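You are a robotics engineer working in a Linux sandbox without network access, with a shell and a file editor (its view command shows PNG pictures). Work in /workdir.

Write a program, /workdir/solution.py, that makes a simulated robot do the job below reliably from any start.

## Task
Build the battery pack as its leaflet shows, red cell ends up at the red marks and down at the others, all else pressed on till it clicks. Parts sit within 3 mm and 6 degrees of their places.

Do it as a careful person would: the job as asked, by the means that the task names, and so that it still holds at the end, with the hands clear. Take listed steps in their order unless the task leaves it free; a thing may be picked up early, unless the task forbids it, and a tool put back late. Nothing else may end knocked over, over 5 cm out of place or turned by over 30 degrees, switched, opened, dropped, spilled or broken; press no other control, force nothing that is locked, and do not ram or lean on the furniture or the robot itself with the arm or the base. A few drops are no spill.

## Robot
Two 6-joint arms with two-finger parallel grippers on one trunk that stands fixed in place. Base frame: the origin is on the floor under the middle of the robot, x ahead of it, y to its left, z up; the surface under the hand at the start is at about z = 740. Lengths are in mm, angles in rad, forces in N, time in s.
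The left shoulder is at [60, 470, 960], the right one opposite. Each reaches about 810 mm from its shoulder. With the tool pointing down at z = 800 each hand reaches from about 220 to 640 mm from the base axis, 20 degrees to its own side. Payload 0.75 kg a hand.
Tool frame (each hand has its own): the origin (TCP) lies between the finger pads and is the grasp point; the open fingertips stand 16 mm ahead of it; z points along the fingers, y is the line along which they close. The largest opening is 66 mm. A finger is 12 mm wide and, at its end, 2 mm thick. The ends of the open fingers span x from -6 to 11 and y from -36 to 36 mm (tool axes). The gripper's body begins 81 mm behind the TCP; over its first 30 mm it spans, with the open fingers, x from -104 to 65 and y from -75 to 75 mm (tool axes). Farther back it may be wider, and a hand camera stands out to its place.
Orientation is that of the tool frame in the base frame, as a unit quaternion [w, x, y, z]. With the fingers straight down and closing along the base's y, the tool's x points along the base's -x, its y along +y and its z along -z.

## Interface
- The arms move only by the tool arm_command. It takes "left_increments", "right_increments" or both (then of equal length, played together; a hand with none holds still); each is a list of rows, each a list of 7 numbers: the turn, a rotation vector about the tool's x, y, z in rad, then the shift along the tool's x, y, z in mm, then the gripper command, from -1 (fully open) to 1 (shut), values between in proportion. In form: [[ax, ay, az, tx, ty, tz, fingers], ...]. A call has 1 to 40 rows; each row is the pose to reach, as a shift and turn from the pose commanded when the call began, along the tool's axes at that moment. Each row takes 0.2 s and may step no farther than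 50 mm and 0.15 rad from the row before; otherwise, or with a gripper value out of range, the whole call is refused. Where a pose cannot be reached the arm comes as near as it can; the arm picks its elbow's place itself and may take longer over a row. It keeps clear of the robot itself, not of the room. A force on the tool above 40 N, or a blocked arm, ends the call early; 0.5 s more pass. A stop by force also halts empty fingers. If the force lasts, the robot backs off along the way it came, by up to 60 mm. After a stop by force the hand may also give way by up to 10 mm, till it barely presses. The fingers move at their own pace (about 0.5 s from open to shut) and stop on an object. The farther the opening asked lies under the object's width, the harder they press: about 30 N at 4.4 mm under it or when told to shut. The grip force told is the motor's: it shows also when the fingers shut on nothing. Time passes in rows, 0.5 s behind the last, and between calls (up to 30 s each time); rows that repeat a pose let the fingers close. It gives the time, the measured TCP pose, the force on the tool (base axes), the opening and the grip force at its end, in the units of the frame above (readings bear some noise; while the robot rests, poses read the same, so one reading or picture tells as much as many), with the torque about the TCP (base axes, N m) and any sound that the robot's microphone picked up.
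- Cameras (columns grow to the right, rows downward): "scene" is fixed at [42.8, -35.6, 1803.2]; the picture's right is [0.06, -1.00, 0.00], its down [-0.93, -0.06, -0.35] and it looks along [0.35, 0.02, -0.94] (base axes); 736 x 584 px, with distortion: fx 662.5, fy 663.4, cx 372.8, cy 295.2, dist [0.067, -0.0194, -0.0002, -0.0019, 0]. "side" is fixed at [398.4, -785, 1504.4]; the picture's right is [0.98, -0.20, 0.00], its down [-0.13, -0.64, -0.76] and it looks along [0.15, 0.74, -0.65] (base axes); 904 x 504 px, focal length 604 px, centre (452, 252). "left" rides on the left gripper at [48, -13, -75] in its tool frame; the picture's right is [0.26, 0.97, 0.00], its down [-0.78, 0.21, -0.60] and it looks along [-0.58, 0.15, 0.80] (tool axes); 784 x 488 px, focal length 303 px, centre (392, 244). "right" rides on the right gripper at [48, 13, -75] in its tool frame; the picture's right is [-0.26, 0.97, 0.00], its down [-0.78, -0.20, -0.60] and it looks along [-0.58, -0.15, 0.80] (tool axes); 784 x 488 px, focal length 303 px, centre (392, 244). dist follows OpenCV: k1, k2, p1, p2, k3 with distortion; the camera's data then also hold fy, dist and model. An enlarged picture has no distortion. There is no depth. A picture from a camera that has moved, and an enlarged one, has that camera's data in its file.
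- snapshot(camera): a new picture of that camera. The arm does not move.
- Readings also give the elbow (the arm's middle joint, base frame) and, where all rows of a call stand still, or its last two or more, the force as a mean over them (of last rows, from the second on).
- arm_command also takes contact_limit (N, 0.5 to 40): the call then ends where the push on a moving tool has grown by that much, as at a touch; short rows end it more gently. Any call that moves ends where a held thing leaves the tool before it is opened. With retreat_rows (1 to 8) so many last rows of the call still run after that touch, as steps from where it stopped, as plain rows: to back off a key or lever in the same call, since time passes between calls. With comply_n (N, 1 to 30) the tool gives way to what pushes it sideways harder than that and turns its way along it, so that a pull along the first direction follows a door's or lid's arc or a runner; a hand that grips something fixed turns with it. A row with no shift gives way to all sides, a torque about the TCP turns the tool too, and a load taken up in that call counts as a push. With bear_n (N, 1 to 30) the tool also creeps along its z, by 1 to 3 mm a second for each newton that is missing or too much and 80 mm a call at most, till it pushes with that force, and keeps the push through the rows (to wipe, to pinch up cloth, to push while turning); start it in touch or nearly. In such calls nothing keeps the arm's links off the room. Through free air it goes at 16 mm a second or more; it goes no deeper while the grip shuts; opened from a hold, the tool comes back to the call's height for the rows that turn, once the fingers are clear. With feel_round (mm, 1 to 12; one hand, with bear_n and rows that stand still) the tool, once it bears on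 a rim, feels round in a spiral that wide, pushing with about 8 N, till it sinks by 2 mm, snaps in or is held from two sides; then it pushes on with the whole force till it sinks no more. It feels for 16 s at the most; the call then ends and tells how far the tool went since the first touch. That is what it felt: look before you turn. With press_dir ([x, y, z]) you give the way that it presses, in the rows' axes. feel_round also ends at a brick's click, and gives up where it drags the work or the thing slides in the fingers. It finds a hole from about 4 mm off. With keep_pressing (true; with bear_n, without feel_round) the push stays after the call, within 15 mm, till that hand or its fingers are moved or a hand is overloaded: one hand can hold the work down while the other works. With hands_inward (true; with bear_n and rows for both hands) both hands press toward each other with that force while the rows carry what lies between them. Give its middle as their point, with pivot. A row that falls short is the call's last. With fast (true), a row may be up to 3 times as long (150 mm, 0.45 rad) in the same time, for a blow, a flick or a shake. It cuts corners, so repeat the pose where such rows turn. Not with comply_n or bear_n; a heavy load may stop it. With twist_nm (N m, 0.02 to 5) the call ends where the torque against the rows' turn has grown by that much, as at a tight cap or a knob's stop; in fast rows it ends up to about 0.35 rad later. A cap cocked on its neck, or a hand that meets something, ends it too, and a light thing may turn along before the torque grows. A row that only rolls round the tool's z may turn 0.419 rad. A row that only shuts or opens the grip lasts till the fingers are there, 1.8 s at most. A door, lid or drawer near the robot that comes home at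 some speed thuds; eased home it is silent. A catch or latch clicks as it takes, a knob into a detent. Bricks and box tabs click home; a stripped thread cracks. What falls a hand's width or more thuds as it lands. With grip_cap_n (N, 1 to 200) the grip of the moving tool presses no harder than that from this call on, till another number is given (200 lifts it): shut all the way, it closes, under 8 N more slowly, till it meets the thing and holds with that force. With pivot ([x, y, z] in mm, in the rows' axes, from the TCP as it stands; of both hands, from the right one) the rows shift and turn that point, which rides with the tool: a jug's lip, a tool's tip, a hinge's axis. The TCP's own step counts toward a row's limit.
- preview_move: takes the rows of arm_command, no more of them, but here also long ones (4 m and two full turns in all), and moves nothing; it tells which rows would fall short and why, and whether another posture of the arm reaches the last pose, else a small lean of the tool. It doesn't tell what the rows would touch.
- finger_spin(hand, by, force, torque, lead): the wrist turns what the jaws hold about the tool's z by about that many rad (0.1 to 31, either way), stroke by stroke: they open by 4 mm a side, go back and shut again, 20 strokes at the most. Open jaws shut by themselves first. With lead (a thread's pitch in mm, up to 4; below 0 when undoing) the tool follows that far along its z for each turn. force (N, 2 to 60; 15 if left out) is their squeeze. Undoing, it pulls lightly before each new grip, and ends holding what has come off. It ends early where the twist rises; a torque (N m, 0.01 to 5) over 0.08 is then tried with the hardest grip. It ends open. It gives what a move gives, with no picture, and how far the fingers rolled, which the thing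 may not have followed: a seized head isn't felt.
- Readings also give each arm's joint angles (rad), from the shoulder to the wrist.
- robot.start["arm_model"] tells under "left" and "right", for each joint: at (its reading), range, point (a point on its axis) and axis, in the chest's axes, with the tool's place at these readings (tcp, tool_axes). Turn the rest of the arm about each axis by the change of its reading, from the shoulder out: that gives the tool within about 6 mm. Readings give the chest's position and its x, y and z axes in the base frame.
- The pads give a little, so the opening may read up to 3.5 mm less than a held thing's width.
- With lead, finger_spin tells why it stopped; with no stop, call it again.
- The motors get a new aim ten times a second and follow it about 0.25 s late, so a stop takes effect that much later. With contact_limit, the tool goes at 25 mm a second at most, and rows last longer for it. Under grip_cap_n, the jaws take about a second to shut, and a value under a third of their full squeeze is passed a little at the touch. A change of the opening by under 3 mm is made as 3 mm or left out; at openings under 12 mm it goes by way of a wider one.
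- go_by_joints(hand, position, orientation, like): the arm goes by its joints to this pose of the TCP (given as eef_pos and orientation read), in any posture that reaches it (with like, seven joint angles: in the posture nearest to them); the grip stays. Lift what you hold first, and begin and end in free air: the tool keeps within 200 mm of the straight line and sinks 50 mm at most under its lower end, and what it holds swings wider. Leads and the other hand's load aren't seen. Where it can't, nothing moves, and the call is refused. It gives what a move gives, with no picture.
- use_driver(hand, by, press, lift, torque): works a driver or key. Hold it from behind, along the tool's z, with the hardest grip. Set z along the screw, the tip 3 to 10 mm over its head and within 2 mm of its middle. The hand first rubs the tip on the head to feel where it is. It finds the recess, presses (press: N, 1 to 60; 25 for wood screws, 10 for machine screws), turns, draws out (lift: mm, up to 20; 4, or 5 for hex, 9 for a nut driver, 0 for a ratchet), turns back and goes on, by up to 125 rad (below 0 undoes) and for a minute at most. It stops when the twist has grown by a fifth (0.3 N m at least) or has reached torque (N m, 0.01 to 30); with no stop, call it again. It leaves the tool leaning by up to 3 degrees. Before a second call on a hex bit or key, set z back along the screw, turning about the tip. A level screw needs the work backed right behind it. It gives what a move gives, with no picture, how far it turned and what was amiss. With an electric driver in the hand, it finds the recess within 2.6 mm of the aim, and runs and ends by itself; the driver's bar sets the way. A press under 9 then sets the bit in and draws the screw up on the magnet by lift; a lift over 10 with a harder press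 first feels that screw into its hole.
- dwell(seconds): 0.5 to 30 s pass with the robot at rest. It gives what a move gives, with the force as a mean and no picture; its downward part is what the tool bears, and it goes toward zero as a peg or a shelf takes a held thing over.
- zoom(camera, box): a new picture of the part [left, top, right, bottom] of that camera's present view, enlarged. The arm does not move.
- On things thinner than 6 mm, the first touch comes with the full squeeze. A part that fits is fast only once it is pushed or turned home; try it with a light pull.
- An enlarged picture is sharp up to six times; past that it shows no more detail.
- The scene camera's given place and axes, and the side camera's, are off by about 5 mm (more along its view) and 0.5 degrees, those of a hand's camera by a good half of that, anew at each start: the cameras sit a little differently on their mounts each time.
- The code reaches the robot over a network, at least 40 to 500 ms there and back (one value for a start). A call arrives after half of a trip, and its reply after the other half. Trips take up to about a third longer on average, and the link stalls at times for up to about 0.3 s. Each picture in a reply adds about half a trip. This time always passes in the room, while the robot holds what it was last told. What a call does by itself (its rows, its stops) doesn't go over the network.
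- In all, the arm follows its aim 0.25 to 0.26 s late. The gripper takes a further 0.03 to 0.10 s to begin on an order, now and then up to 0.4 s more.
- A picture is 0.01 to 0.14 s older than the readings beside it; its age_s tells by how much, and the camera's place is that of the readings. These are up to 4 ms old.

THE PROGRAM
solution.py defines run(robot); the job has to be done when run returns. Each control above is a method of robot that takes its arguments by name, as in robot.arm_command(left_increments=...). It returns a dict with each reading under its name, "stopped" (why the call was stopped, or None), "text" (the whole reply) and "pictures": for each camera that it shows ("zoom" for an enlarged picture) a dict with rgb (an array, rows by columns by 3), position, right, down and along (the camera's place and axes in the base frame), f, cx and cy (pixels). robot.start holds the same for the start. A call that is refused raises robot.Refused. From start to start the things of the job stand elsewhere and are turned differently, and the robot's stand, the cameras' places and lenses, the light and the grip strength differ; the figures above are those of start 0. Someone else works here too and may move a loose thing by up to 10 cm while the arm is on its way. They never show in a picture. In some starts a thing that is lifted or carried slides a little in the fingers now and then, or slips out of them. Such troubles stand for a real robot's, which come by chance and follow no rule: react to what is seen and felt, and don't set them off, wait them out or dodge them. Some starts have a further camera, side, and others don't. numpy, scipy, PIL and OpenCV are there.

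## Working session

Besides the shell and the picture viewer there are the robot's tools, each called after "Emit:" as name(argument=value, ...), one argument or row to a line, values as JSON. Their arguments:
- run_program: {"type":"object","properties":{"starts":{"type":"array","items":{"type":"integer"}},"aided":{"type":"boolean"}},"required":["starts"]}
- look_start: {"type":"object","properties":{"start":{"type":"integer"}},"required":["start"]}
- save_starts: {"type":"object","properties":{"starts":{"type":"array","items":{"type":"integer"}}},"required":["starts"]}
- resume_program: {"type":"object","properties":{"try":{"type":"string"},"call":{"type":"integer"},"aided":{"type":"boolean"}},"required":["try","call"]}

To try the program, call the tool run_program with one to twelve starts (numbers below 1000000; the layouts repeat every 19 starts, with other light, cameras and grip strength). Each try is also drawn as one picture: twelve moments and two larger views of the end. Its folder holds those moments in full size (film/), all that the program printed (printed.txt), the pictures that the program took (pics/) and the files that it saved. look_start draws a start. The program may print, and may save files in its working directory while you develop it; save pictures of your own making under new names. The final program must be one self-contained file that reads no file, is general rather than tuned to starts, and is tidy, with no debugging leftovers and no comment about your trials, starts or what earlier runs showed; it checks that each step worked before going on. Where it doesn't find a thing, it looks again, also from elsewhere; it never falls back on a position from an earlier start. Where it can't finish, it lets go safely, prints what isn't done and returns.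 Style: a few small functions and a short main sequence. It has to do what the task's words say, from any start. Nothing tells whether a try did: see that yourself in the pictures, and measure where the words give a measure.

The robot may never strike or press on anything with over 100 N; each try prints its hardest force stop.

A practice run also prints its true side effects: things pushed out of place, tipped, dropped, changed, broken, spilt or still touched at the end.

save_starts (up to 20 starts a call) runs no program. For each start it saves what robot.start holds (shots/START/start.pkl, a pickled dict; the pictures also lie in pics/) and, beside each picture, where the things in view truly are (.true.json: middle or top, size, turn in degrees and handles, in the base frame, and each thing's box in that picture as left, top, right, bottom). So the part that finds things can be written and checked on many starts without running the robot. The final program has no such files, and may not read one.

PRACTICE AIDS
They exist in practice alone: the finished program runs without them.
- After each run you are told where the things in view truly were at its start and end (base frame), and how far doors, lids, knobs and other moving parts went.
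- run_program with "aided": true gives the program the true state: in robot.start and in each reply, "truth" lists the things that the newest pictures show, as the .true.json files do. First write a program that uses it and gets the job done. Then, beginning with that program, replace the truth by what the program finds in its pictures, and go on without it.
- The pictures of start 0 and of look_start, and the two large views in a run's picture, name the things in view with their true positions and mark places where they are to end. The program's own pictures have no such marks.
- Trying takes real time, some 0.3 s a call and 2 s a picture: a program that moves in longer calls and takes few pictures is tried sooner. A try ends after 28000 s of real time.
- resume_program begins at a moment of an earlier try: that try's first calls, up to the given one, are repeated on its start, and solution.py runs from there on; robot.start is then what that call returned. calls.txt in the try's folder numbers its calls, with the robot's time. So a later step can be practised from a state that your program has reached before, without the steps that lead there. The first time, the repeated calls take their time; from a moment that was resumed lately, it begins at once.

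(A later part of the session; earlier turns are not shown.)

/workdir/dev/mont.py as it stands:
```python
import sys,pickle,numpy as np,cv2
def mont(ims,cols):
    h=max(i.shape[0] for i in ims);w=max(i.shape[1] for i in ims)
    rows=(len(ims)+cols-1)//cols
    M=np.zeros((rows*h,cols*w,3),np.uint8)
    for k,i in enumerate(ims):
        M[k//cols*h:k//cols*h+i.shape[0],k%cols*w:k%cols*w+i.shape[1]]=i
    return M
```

Emit:
run_program(
  starts=[0],
)

```text
start 0: the program crashed; ended at 204 s after 140 calls; force stops 0; side effects: none; picture: runs/004_start0/film.png
truly, at the start (base frame, mm): battery cell middle [578.0, 238.0, 783.0], turned -18.0 degrees; battery cell middle [556.0, 90.0, 783.0], turned -90.0 degrees; battery cell middle [473.0, 125.0, 783.0], turned 41.0 degrees; battery cell middle [496.0, 282.0, 783.0], turned -90.0 degrees; battery cell middle [654.0, 113.0, 749.0], turned -85.0 degrees; battery cell middle [466.0, 191.0, 783.0], turned 149.0 degrees; battery cell middle [556.0, 186.0, 783.0], turned -90.0 degrees; battery cell middle [496.0, 90.0, 783.0], turned -90.0 degrees; battery cell middle [556.0, 282.0, 783.0], turned -90.0 degrees; battery cell middle [456.0, 252.0, 783.0], turned -130.0 degrees; protection board middle [466.0, -220.0, 767.0], turned -90.0 degrees; blade fuse middle [605.0, -8.0, 756.0], turned 27.0 degrees; terminal block middle [313.0, 50.0, 765.0], turned 7.0 degrees; charge gauge middle [618.0, 199.0, 759.0], turned -11.0 degrees; battery lid middle [467.0, -336.0, 781.0], turned 4.0 degrees; release button middle [327.0, 94.0, 758.0], turned -164.0 degrees
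truly, at the end (base frame, mm): battery cell middle [578.0, 238.0, 783.0], turned -18.0 degrees; battery cell middle [556.0, 90.0, 783.0], turned -90.0 degrees; battery cell middle [473.0, 125.0, 783.0], turned 41.0 degrees; battery cell middle [496.0, 282.0, 783.0], turned -90.0 degrees; battery cell middle [654.0, 113.0, 749.0], turned -85.0 degrees; battery cell middle [466.0, 191.0, 783.0], turned 149.0 degrees; battery cell middle [556.0, 186.0, 783.0], turned -90.0 degrees; battery cell middle [496.0, 90.0, 783.0], turned -90.0 degrees; battery cell middle [556.0, 282.0, 783.0], turned -90.0 degrees; battery cell middle [456.0, 252.0, 783.0], turned -130.0 degrees; protection board middle [466.0, -220.0, 767.0], turned -90.0 degrees; blade fuse middle [605.0, -8.0, 756.0], turned 27.0 degrees; terminal block middle [313.0, 50.0, 765.0], turned 7.0 degrees; charge gauge middle [618.0, 199.0, 759.0], turned -11.0 degrees; battery lid middle [467.0, -336.0, 781.0], turned 4.0 degrees; release button middle [327.0, 94.0, 758.0], turned -164.0 degrees
q [-0.06  0.3  -0.22  0.28  0.72 -0.22] F [1.7, 2.5, -0.9]
skip (516, -30, 790) 45 35 -90 [ 0.6131555   0.57356049  1.58323747  0.25971369  0.39283386 -1.95306351] [ 519.76196878 -122.4948548   849.93979743]
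124 (516, -30, 790) 0 45 -170 dp [-0.1 -1.9 -6.2] dr [-0.5  0.7 -0.3] dq [-0.11  0.68 -0.28  0.58  0.16 -0.45] F [-2.8, -5.6, -1.7]
skip (320, 70, 760) 45 15 0 [ 1.26795914  0.56409374  1.54821808 -0.16767758  0.80330037  0.5854432 ] [236.17212507  13.42084148 833.91707067]
skip (320, 70, 760) 0 15 0 [ 1.37825808  0.93231575  0.85278456 -0.26575415  1.31417574  1.44061777] [220.71723452  89.26775215 833.91707067]
skip (320, 70, 760) 90 15 0 [ 1.0166682   0.53382108  1.60313575  0.19292324  0.78997038 -0.67538272] [300.73224785 -29.28276548 833.91707067]
130 (320, 70, 760) 80 35 170 dp [ 1.6 -2.1 -7. ] dr [-0.9  0.4  0.2] dq [-0.27  0.82 -0.38 -0.07  0.5  -0.31] F [0.4, -0.5, -1.9]
136 (320, 70, 760) 60 25 90 dp [ 1.5 -1.  -3.7] dr [-0.7 -0.2  0. ] dq [-0.03  0.54 -0.44 -0.3   0.4  -0.07] F [1.9, 6.0, 0.4]
skip (320, 70, 760) 60 25 -90 [ 0.9770883   0.54010201  1.61545133  0.05654498  0.55136184 -1.68253525] [357.23534492 -19.04377403 839.85475894]
Traceback (most recent call last):
  File "solution.py", line 97, in run
    views('right',(605,-8,756),25,[(0,45,-170,200),(60,50,170,200),(45,40,90,215)])
    ~~~~~^^^^^^^^^^^^^^^^^^^^^^^^^^^^^^^^^^^^^^^^^^^^^^^^^^^^^^^^^^^^^^^^^^^^^^^^^^
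  File "solution.py", line 92, in views
    settle(b,h,T);b.call('snapshot',camera=h);zoomat(b,h,X,half);print(len(b.log),X,head,tilt,roll,b.err(h))
    ~~~~~~^^^^^^^
  File "solution.py", line 77, in settle
    b.rows(h,[fk(h,q+A*k) for k in (1,1,-.9,-.9,.8,.8,-.7,-.7,.6,.6,0,0)])
    ~~~~~~^^^^^^^^^^^^^^^^^^^^^^^^^^^^^^^^^^^^^^^^^^^^^^^^^^^^^^^^^^^^^^^^
  File "solution.py", line 48, in rows
    r=s.call('arm_command',**{h+'_increments':[[float(x) for x in w] for w in rows]},**k)
  File "solution.py", line 39, in call
    t=time.time();r=getattr(s.robot,name)(**k)
                    ~~~~~~~~~~~~~~~~~~~~~^^^^^
Refused: row 3 steps farther than a row can; nothing moved
```

```bash
cd /workdir; d=$(ls -d runs/* | tail -1); cut -c1-150 $d/printed.txt
```

```text
16 (466, -220, 767) 45 0 0 dp [-2.7 -0.4 -0.9] dr [ 0.2  0.6 -0.1] dq [-0.14 -0.    0.21  0.57  0.17 -0.34] F [-4.4, -2.9, -1.8]
22 (466, -220, 767) 0 0 0 dp [-1.5  1.4 -2.5] dr [ 0.   0.7 -0.2] dq [ 0.03  0.64 -0.41  0.57  0.38 -0.09] F [3.0, 2.8, -1.3]
28 (466, -220, 767) 90 0 0 dp [-2.5  1.  -3.9] dr [ 0.2  0.6 -0.3] dq [ 0.05  0.49  0.2   0.4  -0.09  0.1 ] F [0.3, -0.8, -2.6]
34 (466, -220, 767) 0 30 170 dp [-1.7  0.  -1.6] dr [ 0.4  0.4 -0.3] dq [-0.07  0.08  0.18  0.66 -0.24 -0.08] F [0.9, 1.5, -0.8]
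40 (466, -220, 767) 90 30 180 dp [-3.8  1.2 -3.7] dr [0.5 0.9 0.1] dq [-0.    0.41  0.36  0.96  0.26 -0.56] F [-1.9, -1.2, -2.1]
46 (466, -220, 767) 90 0 90 dp [-2.3 -0.8 -2.1] dr [-0.1  0.8  0. ] dq [-0.09  0.36 -0.01  0.52  0.44 -0.37] F [-0.2, 0.0, -1.6]
52 (466, -220, 767) 45 15 -90 dp [-3.   2.2 -5.3] dr [0.5 0.8 0.1] dq [ 0.03  0.64  0.15  1.06 -0.07 -0.64] F [-0.6, -0.1, -2.1]
58 (467, -336, 790) 0 0 0 dp [-3.4  0.1 -4.1] dr [ 0.4  0.6 -0.1] dq [-0.2   0.25  0.58  0.8  -0.45 -0.6 ] F [0.0, 0.2, -2.2]
64 (467, -336, 790) 90 0 0 dp [-2.5  2.6 -3.9] dr [1.  0.9 0. ] dq [-0.2   0.48  0.05  1.2   0.24 -0.79] F [0.9, 0.3, -2.1]
70 (467, -336, 790) -70 0 0 dp [-2.6  0.8 -2.1] dr [0.1 0.6 0.1] dq [ 0.    0.21  0.04  0.52  0.3  -0.27] F [1.2, 1.0, -0.7]
76 (467, -336, 790) 50 30 180 dp [-3.   2.7 -3.5] dr [0.7 1.1 0.1] dq [ 0.06  0.53 -0.08  0.88  0.69 -0.4 ] F [-0.2, -0.4, -2.6]
82 (467, -336, 790) 20 10 120 dp [-2.1 -0.4 -3.4] dr [ 0.3  0.8 -0. ] dq [-0.16  0.31  0.1   0.82  0.17 -0.57] F [-0.8, -0.5, -2.3]
88 (516, -30, 790) 45 10 0 dp [-0.9 -0.2 -4. ] dr [-0.4  0.6 -0.1] dq [-0.02  0.67 -0.49  0.13  0.62  0.12] F [0.9, 0.5, -0.6]
94 (516, -30, 790) 0 10 0 dp [-1.  -0.8 -6.6] dr [-0.5  0.8 -0.3] dq [-0.11  0.98 -0.76  0.34  0.63 -0.05] F [-0.7, -0.2, -1.3]
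100 (516, -30, 790) 90 10 0 dp [-5.3 -1.2 -5.6] dr [-0.   1.   0.1] dq [-0.01 -0.01  1.25  0.69 -0.3  -0.3 ] F [-5.8, -3.5, -2.0]
106 (516, -30, 790) 0 35 -170 dp [-1.8 -0.7 -6.4] dr [-0.5  0.6 -0.2] dq [ 0.02  0.56 -0.09  0.11  0.27 -0.  ] F [-1.6, -3.3, -1.0]
112 (516, -30, 790) 90 35 170 dp [-1.4 -0.8 -5. ] dr [-0.4  1.  -0.2] dq [-0.12  0.78 -0.62  0.17  0.78  0.43] F [-1.0, -0.4, -1.4]
118 (516, -30, 790) 45 35 90 dp [-0.5 -1.7 -2.9] dr [-0.6  0.6 -0.2] dq [-0.06  0.3  -0.22  0.28  0.72 -0.22] F [1.7, 2.5, -0.9]
skip (516, -30, 790) 45 35 -90 [ 0.6131555   0.57356049  1.58323747  0.25971369  0.39283386 -1.95306351] [ 519.76196878 -122.4948548   849.93979743]
124 (516, -30, 790) 0 45 -170 dp [-0.1 -1.9 -6.2] dr [-0.5  0.7 -0.3] dq [-0.11  0.68 -0.28  0.58  0.16 -0.45] F [-2.8, -5.6, -1.7]
skip (320, 70, 760) 45 15 0 [ 1.26795914  0.56409374  1.54821808 -0.16767758  0.80330037  0.5854432 ] [236.17212507  13.42084148 833.91707067]
skip (320, 70, 760) 0 15 0 [ 1.37825808  0.93231575  0.85278456 -0.26575415  1.31417574  1.44061777] [220.71723452  89.26775215 833.91707067]
skip (320, 70, 760) 90 15 0 [ 1.0166682   0.53382108  1.60313575  0.19292324  0.78997038 -0.67538272] [300.73224785 -29.28276548 833.91707067]
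130 (320, 70, 760) 80 35 170 dp [ 1.6 -2.1 -7. ] dr [-0.9  0.4  0.2] dq [-0.27  0.82 -0.38 -0.07  0.5  -0.31] F [0.4, -0.5, -1.9]
136 (320, 70, 760) 60 25 90 dp [ 1.5 -1.  -3.7] dr [-0.7 -0.2  0. ] dq [-0.03  0.54 -0.44 -0.3   0.4  -0.07] F [1.9, 6.0, 0.4]
skip (320, 70, 760) 60 25 -90 [ 0.9770883   0.54010201  1.61545133  0.05654498  0.55136184 -1.68253525] [357.23534492 -19.04377403 839.85475894]
Traceback (most recent call last):
  File "solution.py", line 97, in run
    views('right',(605,-8,756),25,[(0,45,-170,200),(60,50,170,200),(45,40,90,215)])
    ~~~~~^^^^^^^^^^^^^^^^^^^^^^^^^^^^^^^^^^^^^^^^^^^^^^^^^^^^^^^^^^^^^^^^^^^^^^^^^^
  File "solution.py", line 92, in views
    settle(b,h,T);b.call('snapshot',camera=h);zoomat(b,h,X,half);print(len(b.log),X,head,tilt,roll,b.err(h))
    ~~~~~~^^^^^^^
  File "solution.py", line 77, in settle
    b.rows(h,[fk(h,q+A*k) for k in (1,1,-.9,-.9,.8,.8,-.7,-.7,.6,.6,0,0)])
    ~~~~~~^^^^^^^^^^^^^^^^^^^^^^^^^^^^^^^^^^^^^^^^^^^^^^^^^^^^^^^^^^^^^^^^
  File "solution.py", line 48, in rows
    r=s.call('arm_command',**{h+'_increments':[[float(x) for x in w] for w in rows]},**k)
  File "solution.py", line 39, in call
    t=time.time();r=getattr(s.robot,name)(**k)
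                    ~~~~~~~~~~~~~~~~~~~~~^^^^^
Refused: row 3 steps farther than a row can; nothing moved
```

```bash
cd /workdir; cat > dev/m.py <<'E'
import sys,glob;sys.path.insert(0,'/workdir/dev')
from mont import *
run=glob.glob('/workdir/runs/%03d_*'%int(sys.argv[1]))[0];cols=int(sys.argv[2]);sc=float(sys.argv[3]);ims=[]
for a in sys.argv[4:]:
    f=glob.glob(run+'/pics/%03d_*.png'%int(a))[0];im=cv2.resize(cv2.imread(f),None,fx=sc,fy=sc,interpolation=cv2.INTER_AREA)
    cv2.putText(im,a,(5,20),0,.7,(0,0,255),2);ims.append(im)
cv2.imwrite('/workdir/v/a.png',mont(ims,cols))
E
ls runs/004_start0/pics/*.png | xargs -n1 basename | tr '\n' ' '; python3 dev/m.py 4 2 1 16 34 40 58 76 82 106 112
```

```text
000_left.png 000_right.png 000_scene.png 000_side.png 004_scene.png 005_side.png 006_zoom.png 007_zoom.png 008_zoom.png 009_zoom.png 010_zoom.png 011_zoom.png 017_right.png 018_zoom.png 024_right.png 025_zoom.png 032_right.png 033_zoom.png 039_right.png 040_zoom.png 046_right.png 047_zoom.png 054_right.png 055_zoom.png 061_right.png 062_zoom.png 069_right.png 070_zoom.png 076_right.png 077_zoom.png 083_right.png 084_zoom.png 090_right.png 091_zoom.png 097_right.png 098_zoom.png 104_right.png 105_zoom.png 111_right.png 112_zoom.png 118_right.png 119_zoom.png 125_right.png 126_zoom.png 132_right.png 133_zoom.png 139_right.png 140_zoom.png 146_right.png 147_zoom.png 153_right.png 154_zoom.png 160_right.png 161_zoom.png Traceback (most recent call last):
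  File "/workdir/dev/m.py", line 5, in <module>
    f=glob.glob(run+'/pics/%03d_*.png'%int(a))[0];im=cv2.resize(cv2.imread(f),None,fx=sc,fy=sc,interpolation=cv2.INTER_AREA)
      ~~~~~~~~~~~~~~~~~~~~~~~~~~~~~~~~~~~~~~~~^^^
IndexError: list index out of range
```

View /workdir/v/a.png

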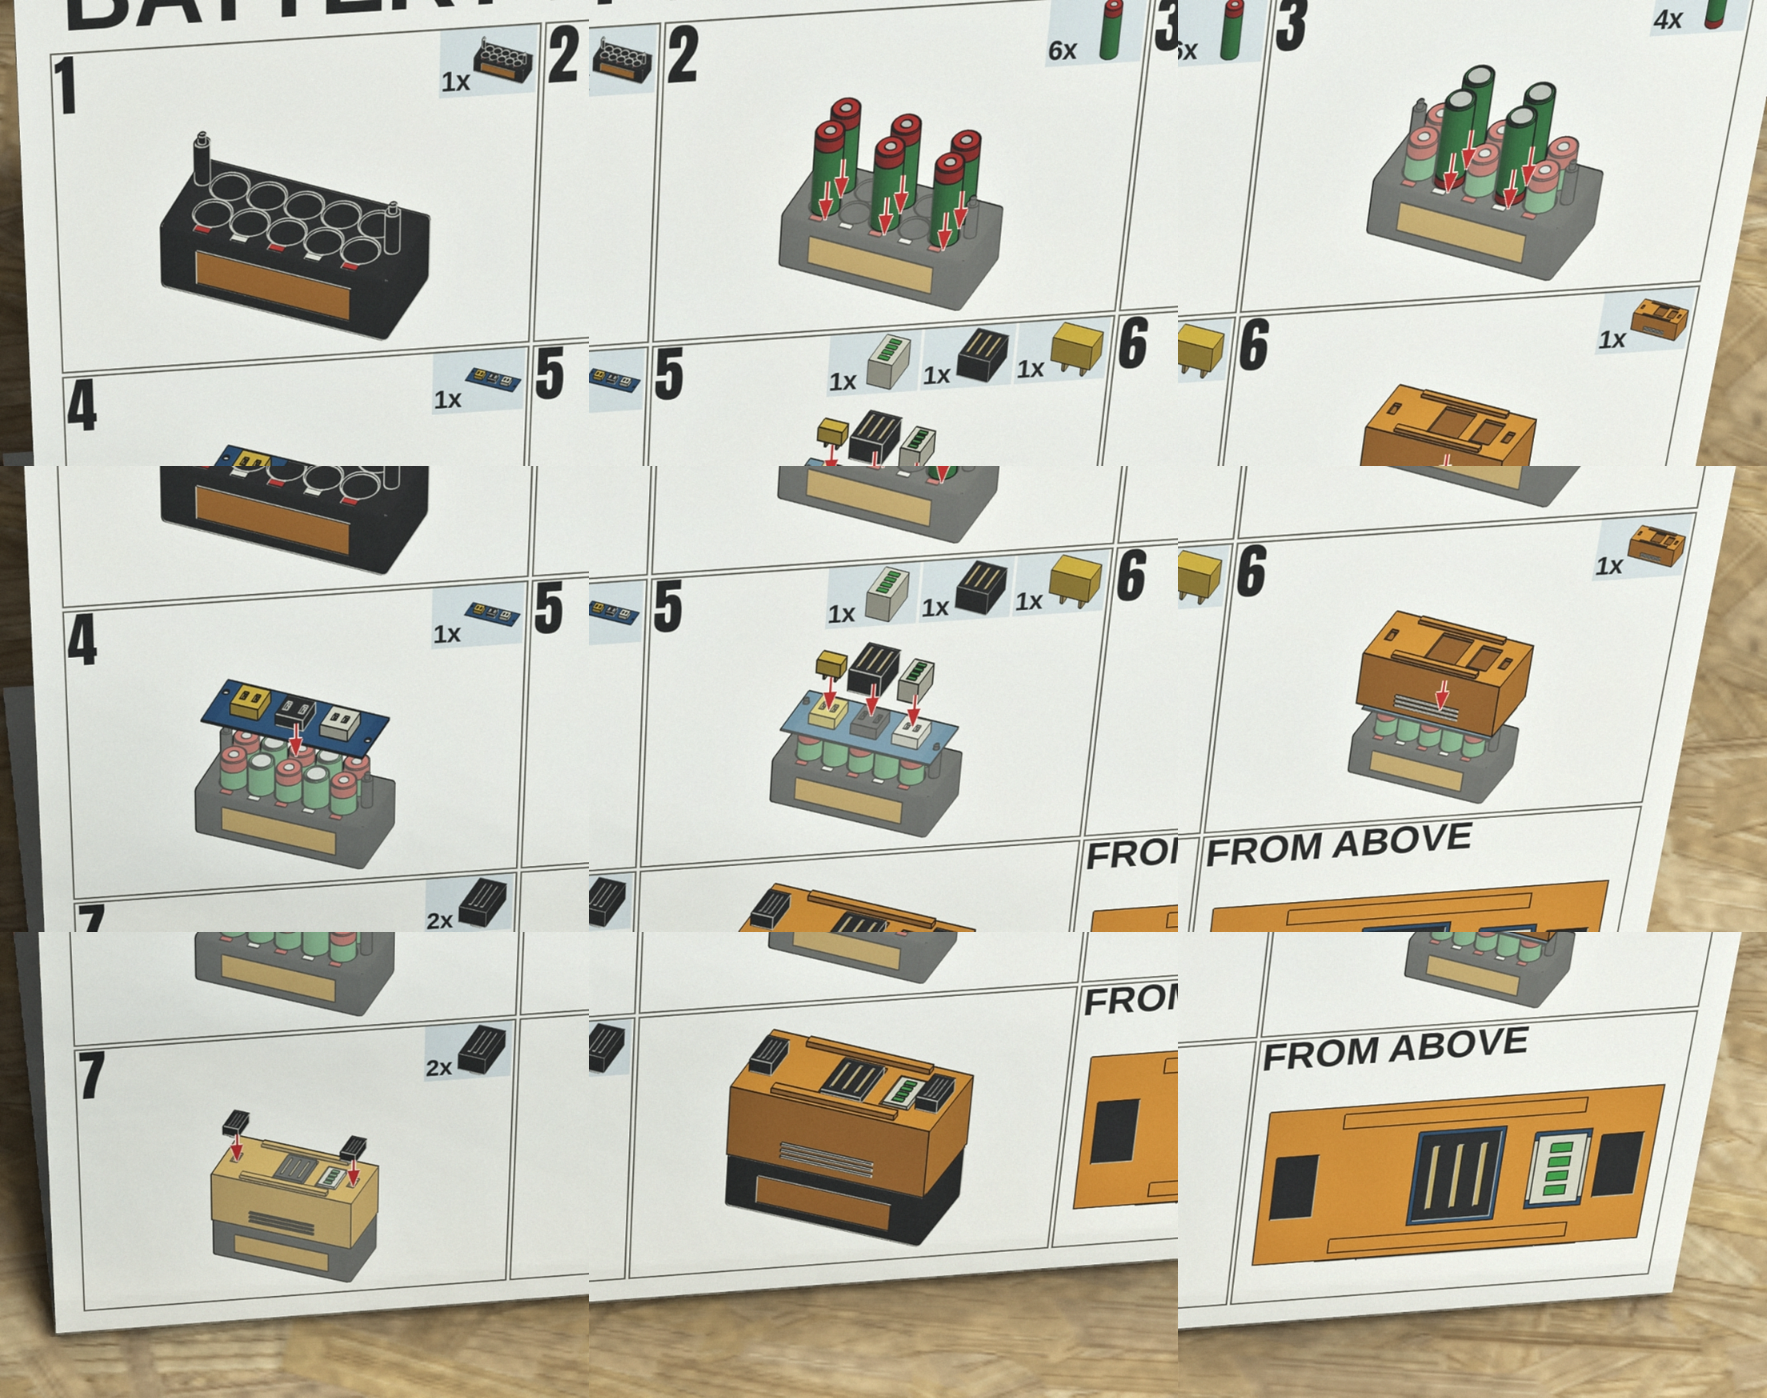

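```bash
cd /workdir; python3 dev/m.py 4 2 1 18 40 77 84 126 133 154 161
```

```text
(no output)
```

View /workdir/v/a.png

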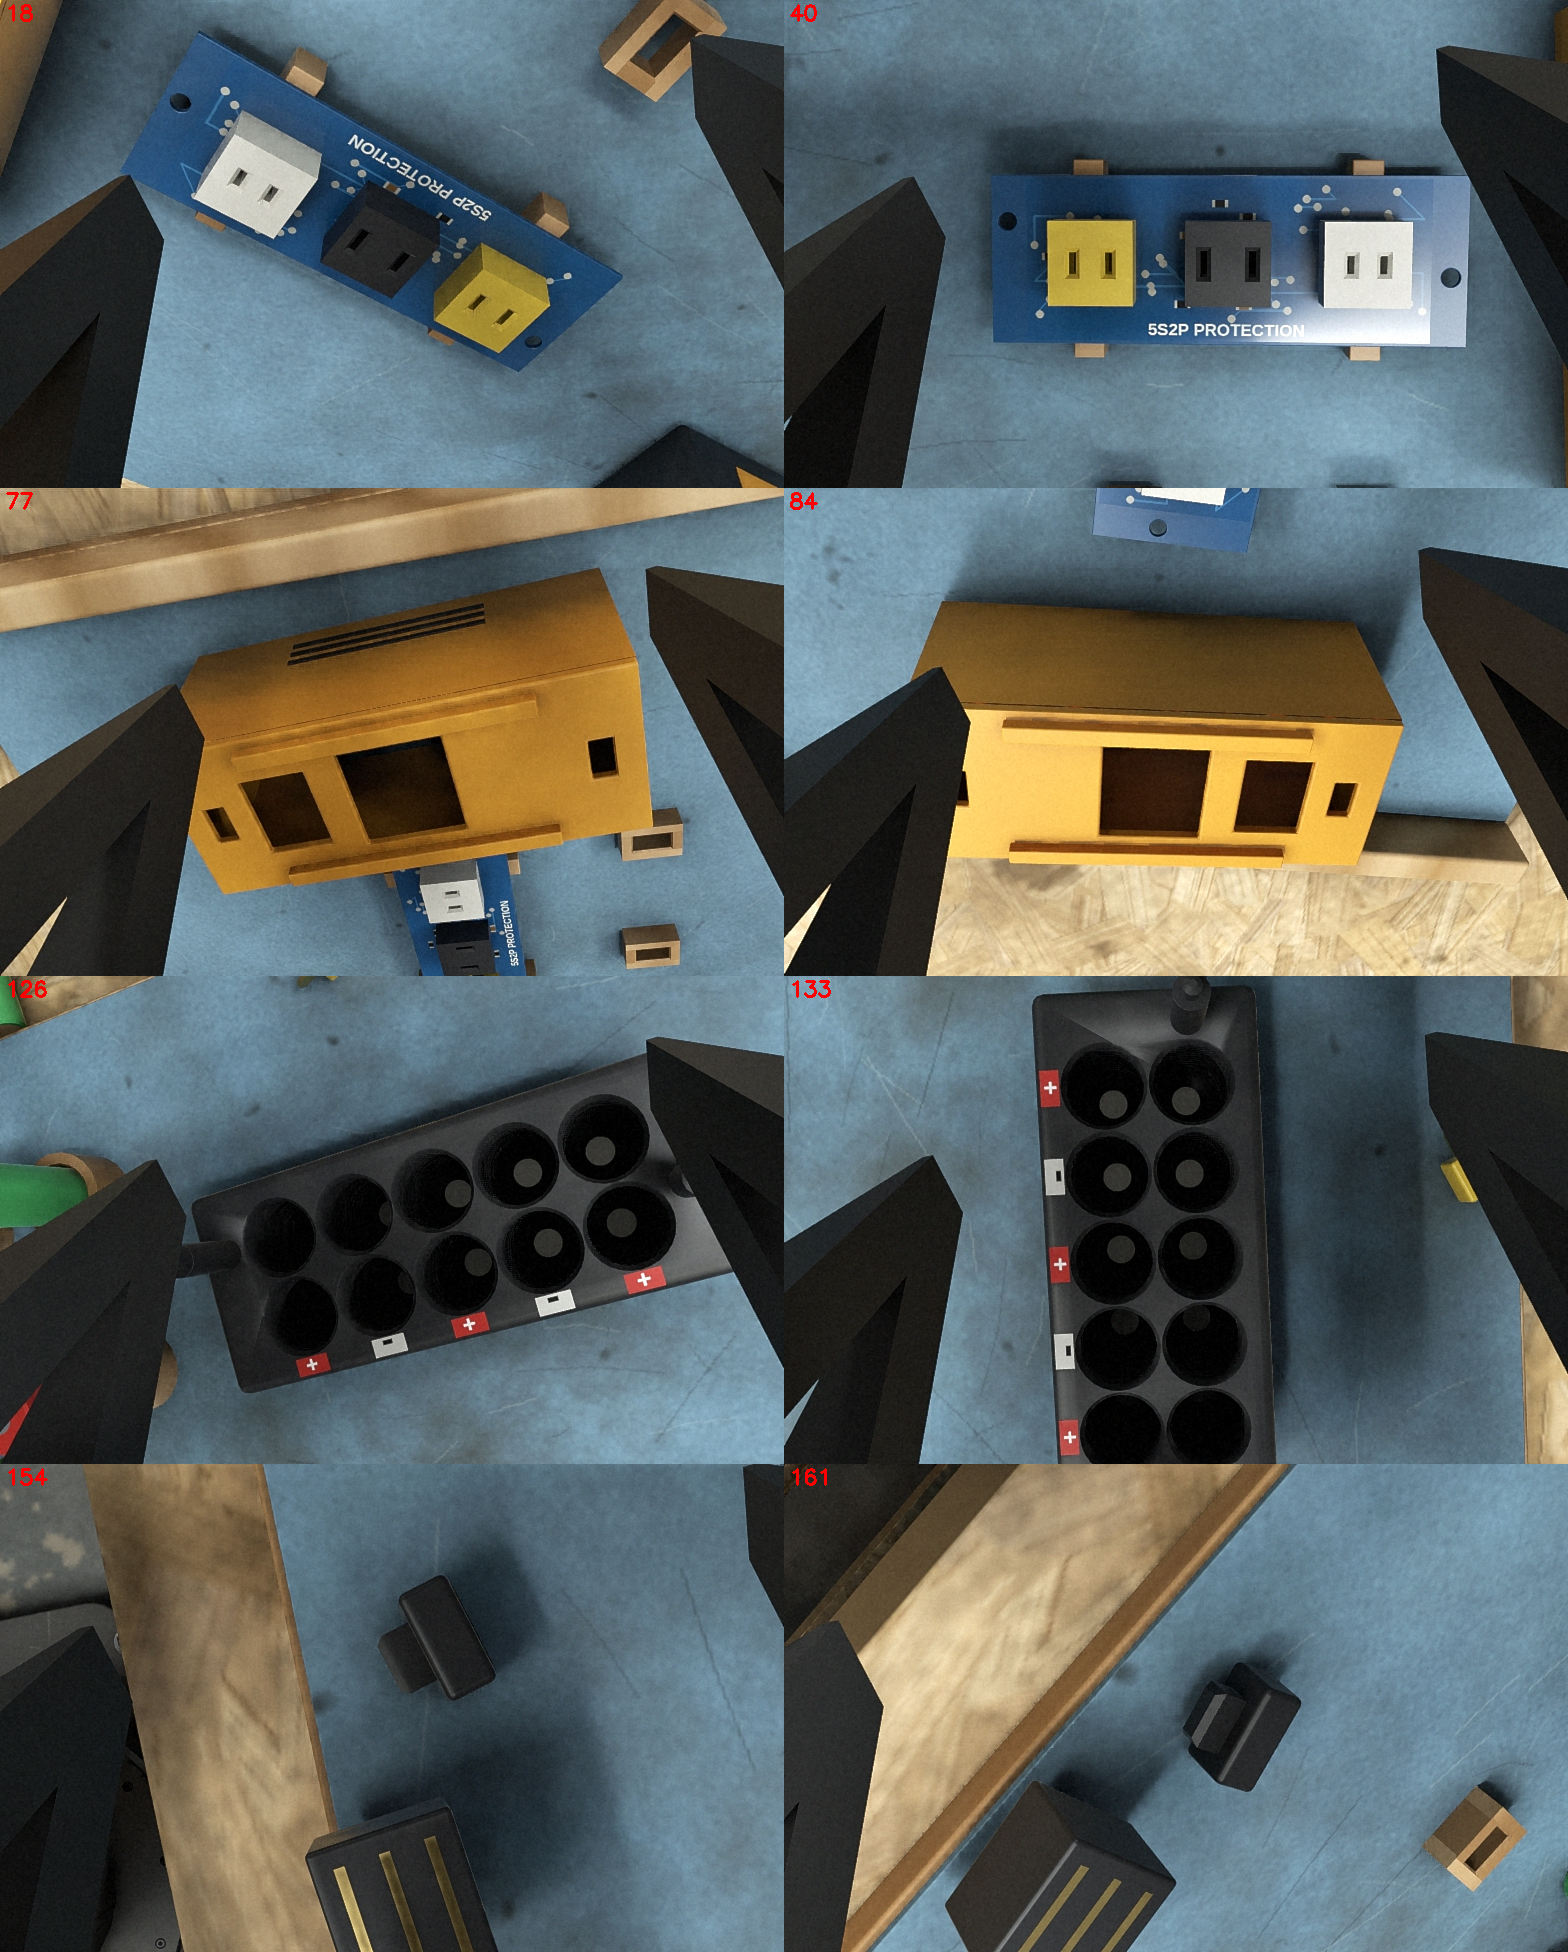

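```bash
cd /workdir; python3 - <<'E'
import cv2,numpy as np,sys
sys.path.insert(0,'dev')
from mont import mont
d='runs/004_start0/pics/'
def br(n):
    im=cv2.imread(d+n).astype(np.float32);return (255*(im/255)**.55).astype(np.uint8)
cv2.imwrite('v/a.png',mont([br(x) for x in('105_zoom.png','119_zoom.png','147_zoom.png','140_zoom.png','039_right.png','025_zoom.png')],2))
E
```

```text
(no output)
```

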